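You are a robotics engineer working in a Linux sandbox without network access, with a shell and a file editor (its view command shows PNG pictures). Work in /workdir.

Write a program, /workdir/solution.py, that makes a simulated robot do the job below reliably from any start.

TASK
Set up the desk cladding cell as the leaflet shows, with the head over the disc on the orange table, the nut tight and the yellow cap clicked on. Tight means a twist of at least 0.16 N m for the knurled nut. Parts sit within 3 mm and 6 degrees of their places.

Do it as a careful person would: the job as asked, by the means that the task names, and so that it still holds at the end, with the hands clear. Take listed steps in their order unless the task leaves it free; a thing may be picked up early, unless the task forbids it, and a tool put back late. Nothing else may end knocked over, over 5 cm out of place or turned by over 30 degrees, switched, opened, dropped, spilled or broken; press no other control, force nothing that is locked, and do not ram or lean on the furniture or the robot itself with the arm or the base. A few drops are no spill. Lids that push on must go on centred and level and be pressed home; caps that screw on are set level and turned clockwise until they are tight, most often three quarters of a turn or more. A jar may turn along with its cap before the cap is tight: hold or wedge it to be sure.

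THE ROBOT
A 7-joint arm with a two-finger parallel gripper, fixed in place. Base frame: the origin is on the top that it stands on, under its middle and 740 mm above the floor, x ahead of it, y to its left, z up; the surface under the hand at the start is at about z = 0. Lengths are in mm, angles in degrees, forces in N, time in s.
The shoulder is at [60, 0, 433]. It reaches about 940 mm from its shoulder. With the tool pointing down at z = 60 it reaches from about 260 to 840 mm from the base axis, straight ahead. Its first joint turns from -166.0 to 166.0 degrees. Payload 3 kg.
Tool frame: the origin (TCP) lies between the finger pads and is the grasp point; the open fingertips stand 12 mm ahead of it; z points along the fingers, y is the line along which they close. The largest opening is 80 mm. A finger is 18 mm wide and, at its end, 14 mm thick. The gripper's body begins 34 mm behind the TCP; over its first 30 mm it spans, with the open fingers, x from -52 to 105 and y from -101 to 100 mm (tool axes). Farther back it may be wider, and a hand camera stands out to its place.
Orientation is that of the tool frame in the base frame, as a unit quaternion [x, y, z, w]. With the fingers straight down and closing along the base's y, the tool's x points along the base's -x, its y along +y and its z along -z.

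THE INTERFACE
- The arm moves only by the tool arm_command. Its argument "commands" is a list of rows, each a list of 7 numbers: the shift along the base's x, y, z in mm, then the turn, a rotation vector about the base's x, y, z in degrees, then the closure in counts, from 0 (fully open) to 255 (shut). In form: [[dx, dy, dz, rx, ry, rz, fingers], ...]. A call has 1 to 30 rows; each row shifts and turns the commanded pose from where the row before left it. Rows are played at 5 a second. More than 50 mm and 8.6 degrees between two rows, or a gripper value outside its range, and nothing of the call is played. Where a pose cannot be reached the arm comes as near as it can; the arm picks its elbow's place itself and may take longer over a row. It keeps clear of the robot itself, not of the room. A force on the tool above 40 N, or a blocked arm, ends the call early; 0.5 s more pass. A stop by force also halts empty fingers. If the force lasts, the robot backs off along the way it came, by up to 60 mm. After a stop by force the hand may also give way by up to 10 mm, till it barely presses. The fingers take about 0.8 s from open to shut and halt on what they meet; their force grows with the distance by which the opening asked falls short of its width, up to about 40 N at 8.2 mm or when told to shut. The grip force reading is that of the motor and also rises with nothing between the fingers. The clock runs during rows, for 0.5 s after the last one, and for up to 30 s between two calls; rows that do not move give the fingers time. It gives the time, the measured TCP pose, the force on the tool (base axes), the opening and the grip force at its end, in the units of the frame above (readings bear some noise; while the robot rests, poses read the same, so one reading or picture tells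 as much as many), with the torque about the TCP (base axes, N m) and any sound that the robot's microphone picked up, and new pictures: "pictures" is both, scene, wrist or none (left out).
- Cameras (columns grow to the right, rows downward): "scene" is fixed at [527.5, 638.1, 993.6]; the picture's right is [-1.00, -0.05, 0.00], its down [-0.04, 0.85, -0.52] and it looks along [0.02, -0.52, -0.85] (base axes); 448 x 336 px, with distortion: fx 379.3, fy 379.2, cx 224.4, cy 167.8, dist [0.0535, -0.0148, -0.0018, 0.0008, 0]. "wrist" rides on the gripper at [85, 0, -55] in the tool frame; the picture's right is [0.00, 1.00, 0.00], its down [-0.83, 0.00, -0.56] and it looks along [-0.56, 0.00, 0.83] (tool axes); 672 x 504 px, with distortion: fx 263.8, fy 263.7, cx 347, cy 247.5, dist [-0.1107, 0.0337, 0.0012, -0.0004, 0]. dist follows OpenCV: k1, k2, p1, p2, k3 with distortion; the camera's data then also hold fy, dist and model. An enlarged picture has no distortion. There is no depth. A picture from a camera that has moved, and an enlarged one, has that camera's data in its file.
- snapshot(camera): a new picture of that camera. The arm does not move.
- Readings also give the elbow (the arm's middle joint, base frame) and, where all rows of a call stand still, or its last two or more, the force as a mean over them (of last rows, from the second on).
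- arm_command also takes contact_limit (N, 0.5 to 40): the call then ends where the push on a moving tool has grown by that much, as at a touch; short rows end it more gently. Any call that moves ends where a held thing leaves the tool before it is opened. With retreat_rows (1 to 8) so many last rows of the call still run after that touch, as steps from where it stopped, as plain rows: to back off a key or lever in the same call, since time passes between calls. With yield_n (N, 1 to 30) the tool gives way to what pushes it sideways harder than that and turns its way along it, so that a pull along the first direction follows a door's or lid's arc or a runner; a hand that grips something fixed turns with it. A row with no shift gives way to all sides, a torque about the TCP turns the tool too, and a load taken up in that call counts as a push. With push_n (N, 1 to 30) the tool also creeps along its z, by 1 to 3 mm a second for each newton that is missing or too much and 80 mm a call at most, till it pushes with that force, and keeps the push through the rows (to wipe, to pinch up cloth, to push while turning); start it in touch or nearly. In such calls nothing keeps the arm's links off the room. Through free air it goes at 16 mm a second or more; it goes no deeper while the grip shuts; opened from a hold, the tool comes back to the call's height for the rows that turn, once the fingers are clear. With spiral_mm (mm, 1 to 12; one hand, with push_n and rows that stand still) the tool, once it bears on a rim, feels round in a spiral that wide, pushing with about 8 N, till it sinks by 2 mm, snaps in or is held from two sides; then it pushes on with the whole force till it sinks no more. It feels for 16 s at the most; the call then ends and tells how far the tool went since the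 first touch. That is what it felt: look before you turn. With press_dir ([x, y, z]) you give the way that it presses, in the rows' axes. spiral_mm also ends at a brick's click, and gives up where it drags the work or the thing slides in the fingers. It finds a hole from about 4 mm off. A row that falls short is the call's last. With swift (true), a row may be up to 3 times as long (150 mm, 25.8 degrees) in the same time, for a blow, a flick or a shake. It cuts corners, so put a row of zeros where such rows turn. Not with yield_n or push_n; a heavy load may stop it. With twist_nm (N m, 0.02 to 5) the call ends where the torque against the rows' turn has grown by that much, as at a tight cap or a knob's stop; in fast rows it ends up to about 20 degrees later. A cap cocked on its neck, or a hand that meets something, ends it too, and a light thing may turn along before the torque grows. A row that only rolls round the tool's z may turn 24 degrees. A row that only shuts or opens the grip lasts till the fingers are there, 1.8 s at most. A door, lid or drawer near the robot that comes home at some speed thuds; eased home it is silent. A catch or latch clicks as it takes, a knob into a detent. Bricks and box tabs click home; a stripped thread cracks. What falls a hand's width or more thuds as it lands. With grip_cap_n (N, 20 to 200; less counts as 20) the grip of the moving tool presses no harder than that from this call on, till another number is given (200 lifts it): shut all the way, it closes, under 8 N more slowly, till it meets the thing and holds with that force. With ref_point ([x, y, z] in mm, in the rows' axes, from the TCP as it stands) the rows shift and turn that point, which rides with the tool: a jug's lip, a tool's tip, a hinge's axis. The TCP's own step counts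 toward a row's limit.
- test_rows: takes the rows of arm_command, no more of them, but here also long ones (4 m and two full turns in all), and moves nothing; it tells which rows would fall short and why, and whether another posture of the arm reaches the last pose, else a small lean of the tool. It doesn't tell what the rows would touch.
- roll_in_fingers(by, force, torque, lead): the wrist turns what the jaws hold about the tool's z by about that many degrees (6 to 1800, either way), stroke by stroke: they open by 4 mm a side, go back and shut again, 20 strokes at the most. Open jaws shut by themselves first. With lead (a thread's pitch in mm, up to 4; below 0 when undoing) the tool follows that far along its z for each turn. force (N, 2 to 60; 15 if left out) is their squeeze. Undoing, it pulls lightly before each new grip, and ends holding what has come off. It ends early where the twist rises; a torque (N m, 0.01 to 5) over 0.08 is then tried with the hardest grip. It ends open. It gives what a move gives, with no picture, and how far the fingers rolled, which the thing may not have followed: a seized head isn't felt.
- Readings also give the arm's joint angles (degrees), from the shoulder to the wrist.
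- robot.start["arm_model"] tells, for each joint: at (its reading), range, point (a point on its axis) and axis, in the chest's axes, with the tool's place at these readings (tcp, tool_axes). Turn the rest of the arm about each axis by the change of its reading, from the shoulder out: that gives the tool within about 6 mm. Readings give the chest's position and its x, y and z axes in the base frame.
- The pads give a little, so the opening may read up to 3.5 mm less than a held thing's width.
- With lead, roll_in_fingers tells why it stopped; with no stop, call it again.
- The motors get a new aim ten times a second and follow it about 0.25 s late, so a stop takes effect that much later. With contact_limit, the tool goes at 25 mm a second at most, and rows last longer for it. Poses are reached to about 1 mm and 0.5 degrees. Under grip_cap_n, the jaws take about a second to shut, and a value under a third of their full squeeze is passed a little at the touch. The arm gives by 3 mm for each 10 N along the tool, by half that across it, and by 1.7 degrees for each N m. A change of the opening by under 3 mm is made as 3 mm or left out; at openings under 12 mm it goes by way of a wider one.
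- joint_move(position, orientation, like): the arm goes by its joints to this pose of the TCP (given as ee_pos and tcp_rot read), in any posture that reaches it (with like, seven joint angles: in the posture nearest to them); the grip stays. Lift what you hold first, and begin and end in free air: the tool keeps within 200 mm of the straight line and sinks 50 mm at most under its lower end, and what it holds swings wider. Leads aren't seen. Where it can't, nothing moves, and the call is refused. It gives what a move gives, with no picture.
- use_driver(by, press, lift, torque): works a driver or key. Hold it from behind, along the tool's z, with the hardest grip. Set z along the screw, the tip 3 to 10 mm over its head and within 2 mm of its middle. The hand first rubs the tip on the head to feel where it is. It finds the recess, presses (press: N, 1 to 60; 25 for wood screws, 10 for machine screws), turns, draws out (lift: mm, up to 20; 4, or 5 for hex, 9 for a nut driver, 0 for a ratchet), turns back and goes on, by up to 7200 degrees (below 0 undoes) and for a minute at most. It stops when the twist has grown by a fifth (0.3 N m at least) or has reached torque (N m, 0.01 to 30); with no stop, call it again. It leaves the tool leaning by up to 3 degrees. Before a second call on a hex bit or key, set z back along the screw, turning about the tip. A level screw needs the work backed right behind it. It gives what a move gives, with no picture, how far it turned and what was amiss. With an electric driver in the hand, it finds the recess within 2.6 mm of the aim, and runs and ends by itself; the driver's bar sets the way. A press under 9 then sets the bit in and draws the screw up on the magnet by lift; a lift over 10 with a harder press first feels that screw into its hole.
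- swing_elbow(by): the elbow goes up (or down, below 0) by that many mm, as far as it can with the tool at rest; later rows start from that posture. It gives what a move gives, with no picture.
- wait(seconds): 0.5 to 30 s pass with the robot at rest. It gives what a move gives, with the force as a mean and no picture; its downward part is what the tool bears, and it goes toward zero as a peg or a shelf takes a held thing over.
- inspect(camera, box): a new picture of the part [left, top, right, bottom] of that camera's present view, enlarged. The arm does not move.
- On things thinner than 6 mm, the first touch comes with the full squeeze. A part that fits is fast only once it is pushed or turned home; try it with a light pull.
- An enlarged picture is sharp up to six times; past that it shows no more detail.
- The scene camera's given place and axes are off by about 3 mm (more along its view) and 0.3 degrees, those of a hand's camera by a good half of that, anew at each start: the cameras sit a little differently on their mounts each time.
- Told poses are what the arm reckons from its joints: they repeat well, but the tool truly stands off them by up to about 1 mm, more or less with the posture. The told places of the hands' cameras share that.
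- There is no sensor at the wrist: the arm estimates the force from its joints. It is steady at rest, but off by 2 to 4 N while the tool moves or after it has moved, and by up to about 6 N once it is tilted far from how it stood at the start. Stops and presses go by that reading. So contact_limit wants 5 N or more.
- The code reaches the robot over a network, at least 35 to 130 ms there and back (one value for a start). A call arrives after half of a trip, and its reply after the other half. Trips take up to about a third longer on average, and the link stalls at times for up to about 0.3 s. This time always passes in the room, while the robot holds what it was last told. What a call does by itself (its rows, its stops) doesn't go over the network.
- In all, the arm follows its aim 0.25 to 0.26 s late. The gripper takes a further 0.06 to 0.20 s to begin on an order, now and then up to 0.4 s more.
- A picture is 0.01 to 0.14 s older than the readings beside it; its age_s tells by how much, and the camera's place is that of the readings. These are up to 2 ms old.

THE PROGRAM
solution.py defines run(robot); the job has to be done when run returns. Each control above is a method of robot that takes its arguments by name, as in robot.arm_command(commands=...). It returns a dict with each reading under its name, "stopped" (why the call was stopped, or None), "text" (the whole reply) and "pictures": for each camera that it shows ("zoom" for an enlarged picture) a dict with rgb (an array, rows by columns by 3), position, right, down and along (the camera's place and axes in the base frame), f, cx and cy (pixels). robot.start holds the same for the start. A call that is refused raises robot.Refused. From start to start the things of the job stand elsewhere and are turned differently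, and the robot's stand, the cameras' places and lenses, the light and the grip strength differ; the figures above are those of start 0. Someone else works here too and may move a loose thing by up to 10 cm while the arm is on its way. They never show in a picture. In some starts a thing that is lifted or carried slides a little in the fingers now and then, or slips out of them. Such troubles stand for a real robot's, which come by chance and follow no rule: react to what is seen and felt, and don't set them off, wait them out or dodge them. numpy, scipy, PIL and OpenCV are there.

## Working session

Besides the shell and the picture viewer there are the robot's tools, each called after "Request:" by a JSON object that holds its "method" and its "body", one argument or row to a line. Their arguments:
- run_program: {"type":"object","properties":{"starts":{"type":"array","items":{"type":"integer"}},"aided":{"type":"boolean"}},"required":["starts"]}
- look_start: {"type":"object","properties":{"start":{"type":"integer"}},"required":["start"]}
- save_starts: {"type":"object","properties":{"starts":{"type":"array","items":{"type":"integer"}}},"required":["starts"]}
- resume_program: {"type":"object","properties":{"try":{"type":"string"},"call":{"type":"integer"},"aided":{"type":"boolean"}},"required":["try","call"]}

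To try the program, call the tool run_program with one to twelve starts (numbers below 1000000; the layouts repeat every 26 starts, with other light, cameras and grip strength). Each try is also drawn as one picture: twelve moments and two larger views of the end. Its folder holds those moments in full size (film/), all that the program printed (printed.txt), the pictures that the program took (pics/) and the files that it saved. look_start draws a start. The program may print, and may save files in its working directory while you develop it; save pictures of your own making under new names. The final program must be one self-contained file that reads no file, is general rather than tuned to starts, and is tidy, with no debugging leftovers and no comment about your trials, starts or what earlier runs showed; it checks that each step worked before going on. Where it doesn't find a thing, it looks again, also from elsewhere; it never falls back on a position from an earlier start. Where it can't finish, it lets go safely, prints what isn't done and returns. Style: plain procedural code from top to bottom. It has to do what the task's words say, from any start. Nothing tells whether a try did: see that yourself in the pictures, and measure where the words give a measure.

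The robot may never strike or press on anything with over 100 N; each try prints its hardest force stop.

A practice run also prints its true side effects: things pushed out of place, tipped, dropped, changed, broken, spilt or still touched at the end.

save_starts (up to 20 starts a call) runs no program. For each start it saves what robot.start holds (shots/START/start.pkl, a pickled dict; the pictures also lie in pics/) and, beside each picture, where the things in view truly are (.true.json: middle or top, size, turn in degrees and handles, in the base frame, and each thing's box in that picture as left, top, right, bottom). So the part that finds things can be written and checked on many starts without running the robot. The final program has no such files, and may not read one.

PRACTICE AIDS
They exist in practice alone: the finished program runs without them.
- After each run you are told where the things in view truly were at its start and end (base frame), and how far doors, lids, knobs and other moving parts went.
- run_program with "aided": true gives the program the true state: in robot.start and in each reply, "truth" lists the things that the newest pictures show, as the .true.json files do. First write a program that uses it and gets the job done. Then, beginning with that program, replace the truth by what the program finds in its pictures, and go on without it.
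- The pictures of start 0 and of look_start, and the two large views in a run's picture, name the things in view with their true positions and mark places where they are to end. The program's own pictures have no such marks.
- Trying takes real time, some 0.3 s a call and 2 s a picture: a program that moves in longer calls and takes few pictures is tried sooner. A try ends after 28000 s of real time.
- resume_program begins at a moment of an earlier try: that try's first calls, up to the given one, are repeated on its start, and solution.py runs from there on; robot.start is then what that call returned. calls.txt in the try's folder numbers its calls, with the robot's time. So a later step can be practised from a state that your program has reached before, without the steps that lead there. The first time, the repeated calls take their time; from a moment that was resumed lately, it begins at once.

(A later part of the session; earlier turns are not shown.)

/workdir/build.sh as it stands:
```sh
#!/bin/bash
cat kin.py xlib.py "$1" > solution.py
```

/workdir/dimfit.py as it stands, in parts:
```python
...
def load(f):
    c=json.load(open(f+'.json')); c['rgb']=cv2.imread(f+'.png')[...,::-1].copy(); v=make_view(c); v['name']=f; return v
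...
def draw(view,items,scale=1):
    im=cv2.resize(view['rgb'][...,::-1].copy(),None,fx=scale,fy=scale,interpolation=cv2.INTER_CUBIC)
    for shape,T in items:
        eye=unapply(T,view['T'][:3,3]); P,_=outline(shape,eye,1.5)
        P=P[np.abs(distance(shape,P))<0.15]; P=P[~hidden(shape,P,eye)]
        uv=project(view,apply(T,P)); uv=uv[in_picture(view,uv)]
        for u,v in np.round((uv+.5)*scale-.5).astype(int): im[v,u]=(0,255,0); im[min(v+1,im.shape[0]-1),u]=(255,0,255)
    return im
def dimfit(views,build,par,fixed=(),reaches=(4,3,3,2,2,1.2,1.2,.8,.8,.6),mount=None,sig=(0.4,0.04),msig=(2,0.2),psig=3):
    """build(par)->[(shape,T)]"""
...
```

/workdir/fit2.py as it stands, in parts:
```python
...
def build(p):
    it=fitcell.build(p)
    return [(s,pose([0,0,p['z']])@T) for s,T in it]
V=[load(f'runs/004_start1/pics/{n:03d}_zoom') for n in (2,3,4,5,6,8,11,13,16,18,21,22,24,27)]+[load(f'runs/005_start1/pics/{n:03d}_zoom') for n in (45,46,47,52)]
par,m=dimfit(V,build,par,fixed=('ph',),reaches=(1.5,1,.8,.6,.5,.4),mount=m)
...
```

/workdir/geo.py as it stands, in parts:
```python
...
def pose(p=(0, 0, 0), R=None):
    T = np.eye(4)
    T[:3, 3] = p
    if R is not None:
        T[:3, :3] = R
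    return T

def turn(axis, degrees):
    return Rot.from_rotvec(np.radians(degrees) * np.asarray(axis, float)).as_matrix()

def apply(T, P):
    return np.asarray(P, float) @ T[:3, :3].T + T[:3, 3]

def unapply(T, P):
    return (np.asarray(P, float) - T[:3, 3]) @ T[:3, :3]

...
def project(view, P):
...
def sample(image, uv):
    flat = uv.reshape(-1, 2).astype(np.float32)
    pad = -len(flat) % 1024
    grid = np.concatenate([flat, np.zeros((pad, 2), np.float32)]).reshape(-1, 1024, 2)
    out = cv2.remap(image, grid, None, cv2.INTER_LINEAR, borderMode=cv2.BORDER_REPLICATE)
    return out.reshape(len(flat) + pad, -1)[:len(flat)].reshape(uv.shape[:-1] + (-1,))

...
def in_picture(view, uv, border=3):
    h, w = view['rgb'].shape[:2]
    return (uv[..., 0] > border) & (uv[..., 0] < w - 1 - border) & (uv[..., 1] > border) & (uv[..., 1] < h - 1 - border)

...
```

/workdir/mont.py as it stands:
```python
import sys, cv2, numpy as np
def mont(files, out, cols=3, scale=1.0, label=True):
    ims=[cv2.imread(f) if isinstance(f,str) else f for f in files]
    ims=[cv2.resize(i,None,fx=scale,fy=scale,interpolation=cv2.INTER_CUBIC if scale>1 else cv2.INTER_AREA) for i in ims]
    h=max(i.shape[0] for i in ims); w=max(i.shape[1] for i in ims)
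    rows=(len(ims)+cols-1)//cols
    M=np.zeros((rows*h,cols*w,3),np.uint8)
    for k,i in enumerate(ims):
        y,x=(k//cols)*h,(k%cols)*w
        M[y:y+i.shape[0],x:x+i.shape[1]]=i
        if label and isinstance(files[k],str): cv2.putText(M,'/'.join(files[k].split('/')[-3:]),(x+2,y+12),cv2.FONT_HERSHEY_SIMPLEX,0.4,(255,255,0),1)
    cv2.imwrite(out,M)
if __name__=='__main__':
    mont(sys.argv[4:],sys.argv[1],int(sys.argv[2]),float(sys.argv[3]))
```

View /workdir/tmp/m.png

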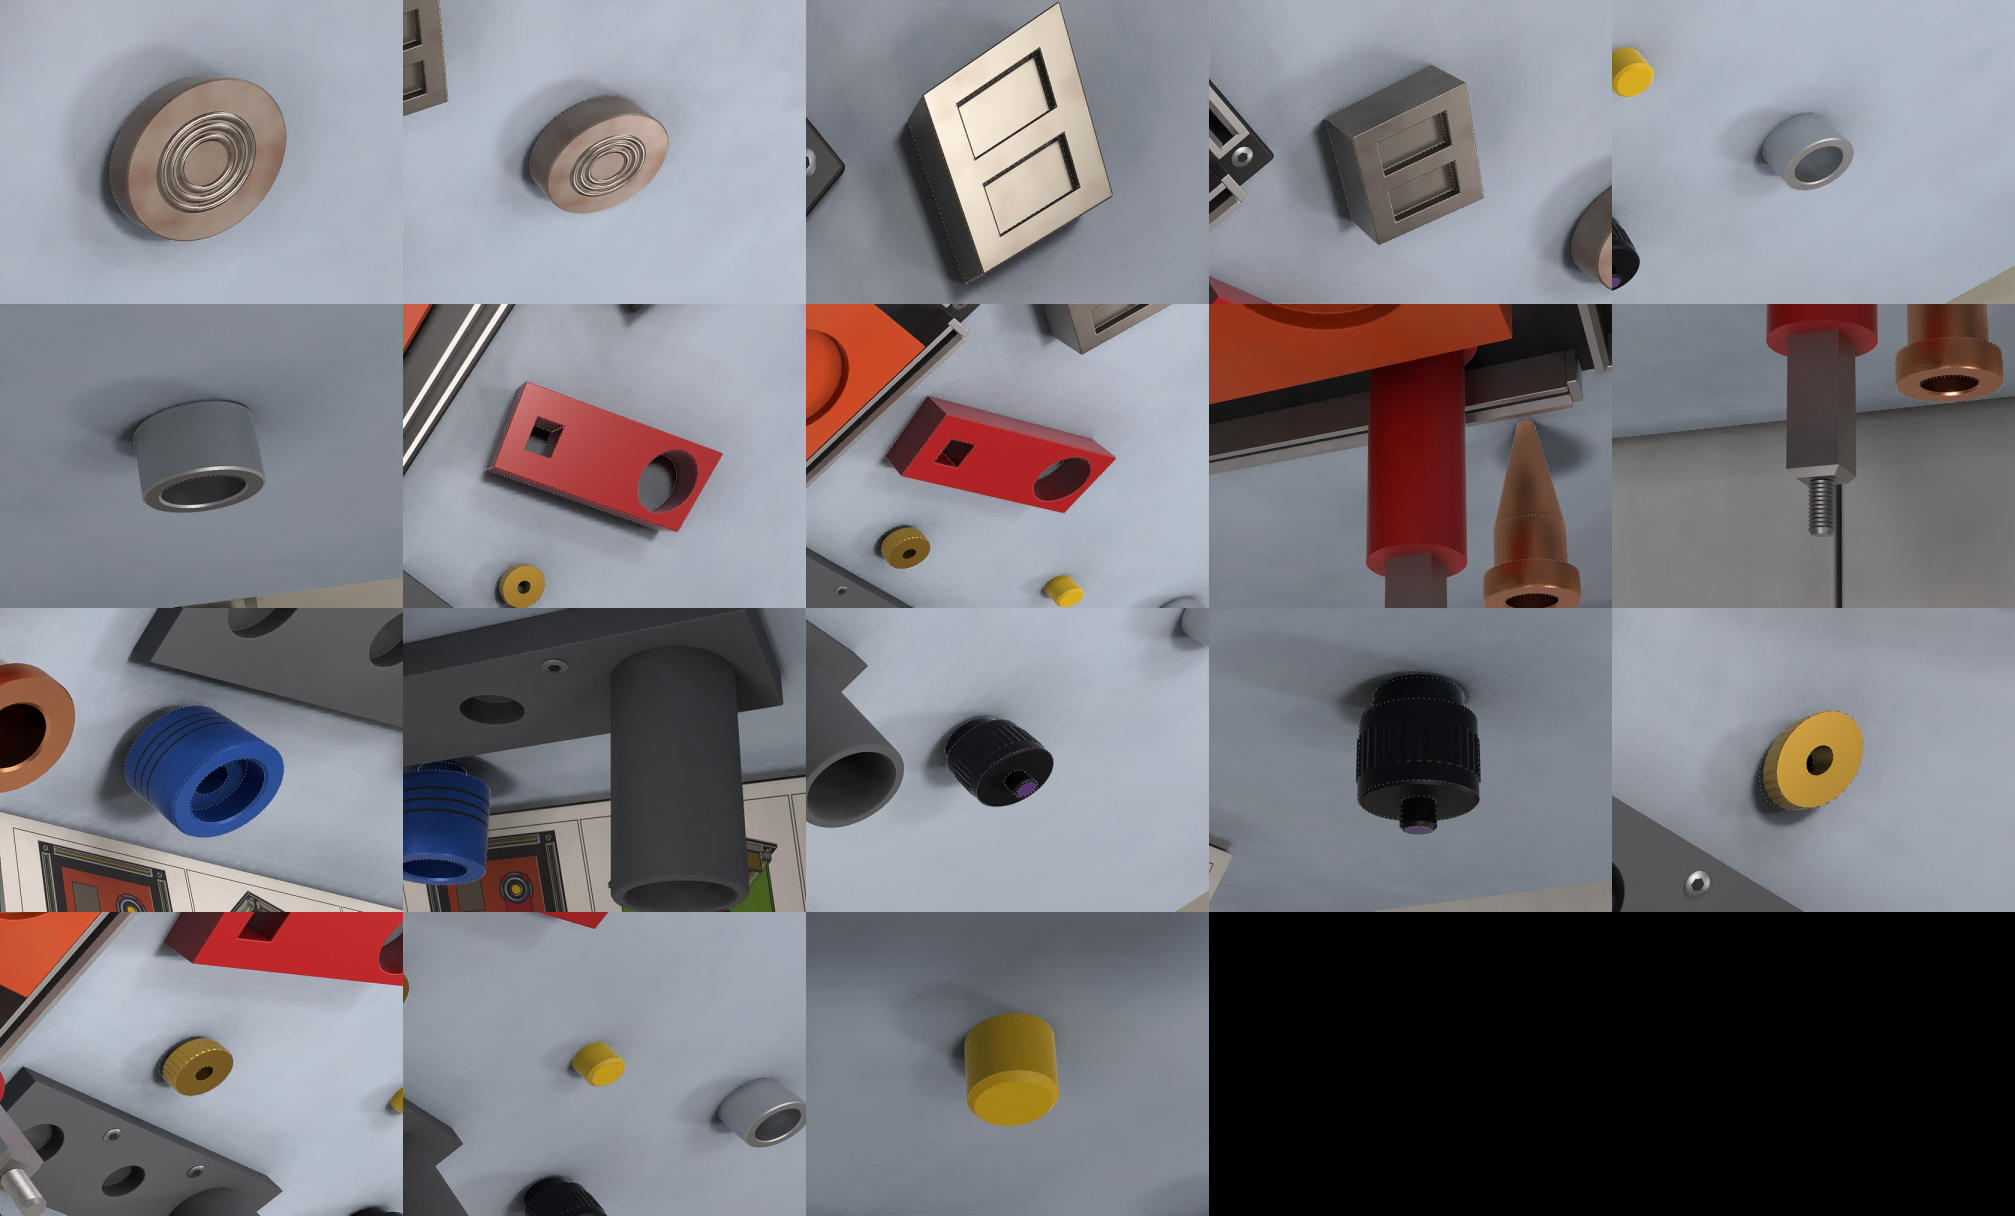

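```bash
cd /workdir
python3 - <<'EOF'
import sys; sys.path.insert(0,'/workdir')
from dimfit import *
from mont import mont
import pickle
ims=[]
# ortho views of the hand in tool axes
for a,n in ((0,2),(90,6),(180,9),(-90,13)):
    v=load(f'runs/005_start1/pics/{n:03d}_zoom'); p,R=pickle.load(open(f'runs/005_start1/hand{a}.pkl','rb'))
    u,z=np.meshgrid(np.arange(-130,130,.5),np.arange(-190,30,.5))
    P=np.stack([u*(a%180!=0),u*(a%180==0),z],-1)
    im=sample(v['rgb'],project(v,apply(pose(p,R),P)))[...,::-1].copy()
    for g in range(-120,130,20):
        im[::4,(g+130)*2]=(0,255,255); cv2.putText(im,str(g),((g+130)*2-12,436),0,.35,(0,0,255))
    for g in range(-180,30,20):
        im[(g+190)*2,::4]=(0,255,255); cv2.putText(im,str(g),(0,(g+190)*2),0,.35,(0,0,255))
    ims.append(im)
mont(ims[:2]+ims[3:],'tmp/m.png',3,1.2)
ims=[]
for i in (0,2,3,6,11,14,17,18):
    v=load(f'shots/{i}/pics/000_scene')
    x,y=np.meshgrid(np.arange(-300,400,2.),np.arange(-350,350,2.))
    uv=project(v,np.stack([x,y,0*x+100],-1)); im=sample(v['rgb'],uv)[...,::-1].copy(); im[~in_picture(v,uv)]=0
    for g in range(-300,400,100):
        im[::4,(g+300)//2]=(0,255,255); im[(g+350)//2,::4]=(0,255,255); cv2.putText(im,str(g),((g+300)//2,345),0,.35,(0,0,255)); cv2.putText(im,str(g),(0,(g+350)//2),0,.35,(0,0,255))
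    ims.append(im)
mont(ims,'tmp/m2.png',4,1.1)
for i in range(20):
    t=json.load(open(f'shots/{i}/pics/000_scene.true.json'))['things']
    g=[x for x in t if 'guard' in x['name']][0]; T=pose([*g['centre'][:2],0],turn([0,0,1],g['yaw']))@pose([-15,172,0])
    P=np.array([unapply(T,x['centre']) for x in t if x['name'].split()[-1] not in('guard','panel','leaflet')])
    print(i,'cell',T[:2,3].round(),g['yaw'],'robot in cell',unapply(T,[60,0,0])[:2].round(),P.min(0)[:2].round(),P.max(0)[:2].round(),[unapply(T,x['centre']) for x in t if x['name']=='leaflet'])
EOF
```

```text
0 cell [467.  29.] -45.0 robot in cell [-267. -308.] [-259.   46.] [241. 426.] []
1 cell [310. 251.] 0.0 robot in cell [-250. -251.] [-204.   56.] [166. 484.] [array([315., 328., 133.])]
2 cell [ 251. -310.] -90.0 robot in cell [-310. -191.] [-180.  151.] [177. 442.] []
3 cell [ 401. -260.] -90.0 robot in cell [-260. -341.] [-176.  -73.] [170. 466.] []
4 cell [310. 351.] 0.0 robot in cell [-250. -351.] [-272.   13.] [167. 308.] []
5 cell [310. 251.] 0.0 robot in cell [-250. -251.] [-224.   36.] [213. 470.] []
6 cell [503.  64.] -45.0 robot in cell [-268. -359.] [-136. -109.] [178. 348.] []
7 cell [549. 310.] 90.0 robot in cell [-310.  489.] [-259.  143.] [157. 510.] []
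8 cell [538. 100.] -45.0 robot in cell [-267. -409.] [-245.   -4.] [164. 355.] []
9 cell [260. 301.] 0.0 robot in cell [-200. -301.] [-189.  -47.] [166. 464.] []
10 cell [549. 310.] 90.0 robot in cell [-310.  489.] [-234.  -19.] [176. 481.] []
11 cell [397. -42.] -45.0 robot in cell [-268. -209.] [-246.   71.] [176. 498.] []
12 cell [467. 100.] -45.0 robot in cell [-217. -359.] [-207.   32.] [171. 437.] []
13 cell [310. 351.] 0.0 robot in cell [-250. -351.] [-158.   56.] [160. 428.] []
14 cell [432.  -6.] -45.0 robot in cell [-267. -259.] [-183.  -28.] [137. 459.] []
15 cell [310. 251.] 0.0 robot in cell [-250. -251.] [-217. -129.] [180. 403.] [array([321., 318., 133.])]
16 cell [432.  -7.] -45.0 robot in cell [-268. -258.] [-170.   16.] [189. 459.] []
17 cell [310. 351.] 0.0 robot in cell [-250. -351.] [-282.   14.] [209. 418.] []
18 cell [ 401. -260.] -90.0 robot in cell [-260. -341.] [-284.  114.] [ 87. 409.] []
19 cell [310. 151.] 0.0 robot in cell [-250. -151.] [-234.  155.] [184. 446.] [array([314., 289., 133.])]
```

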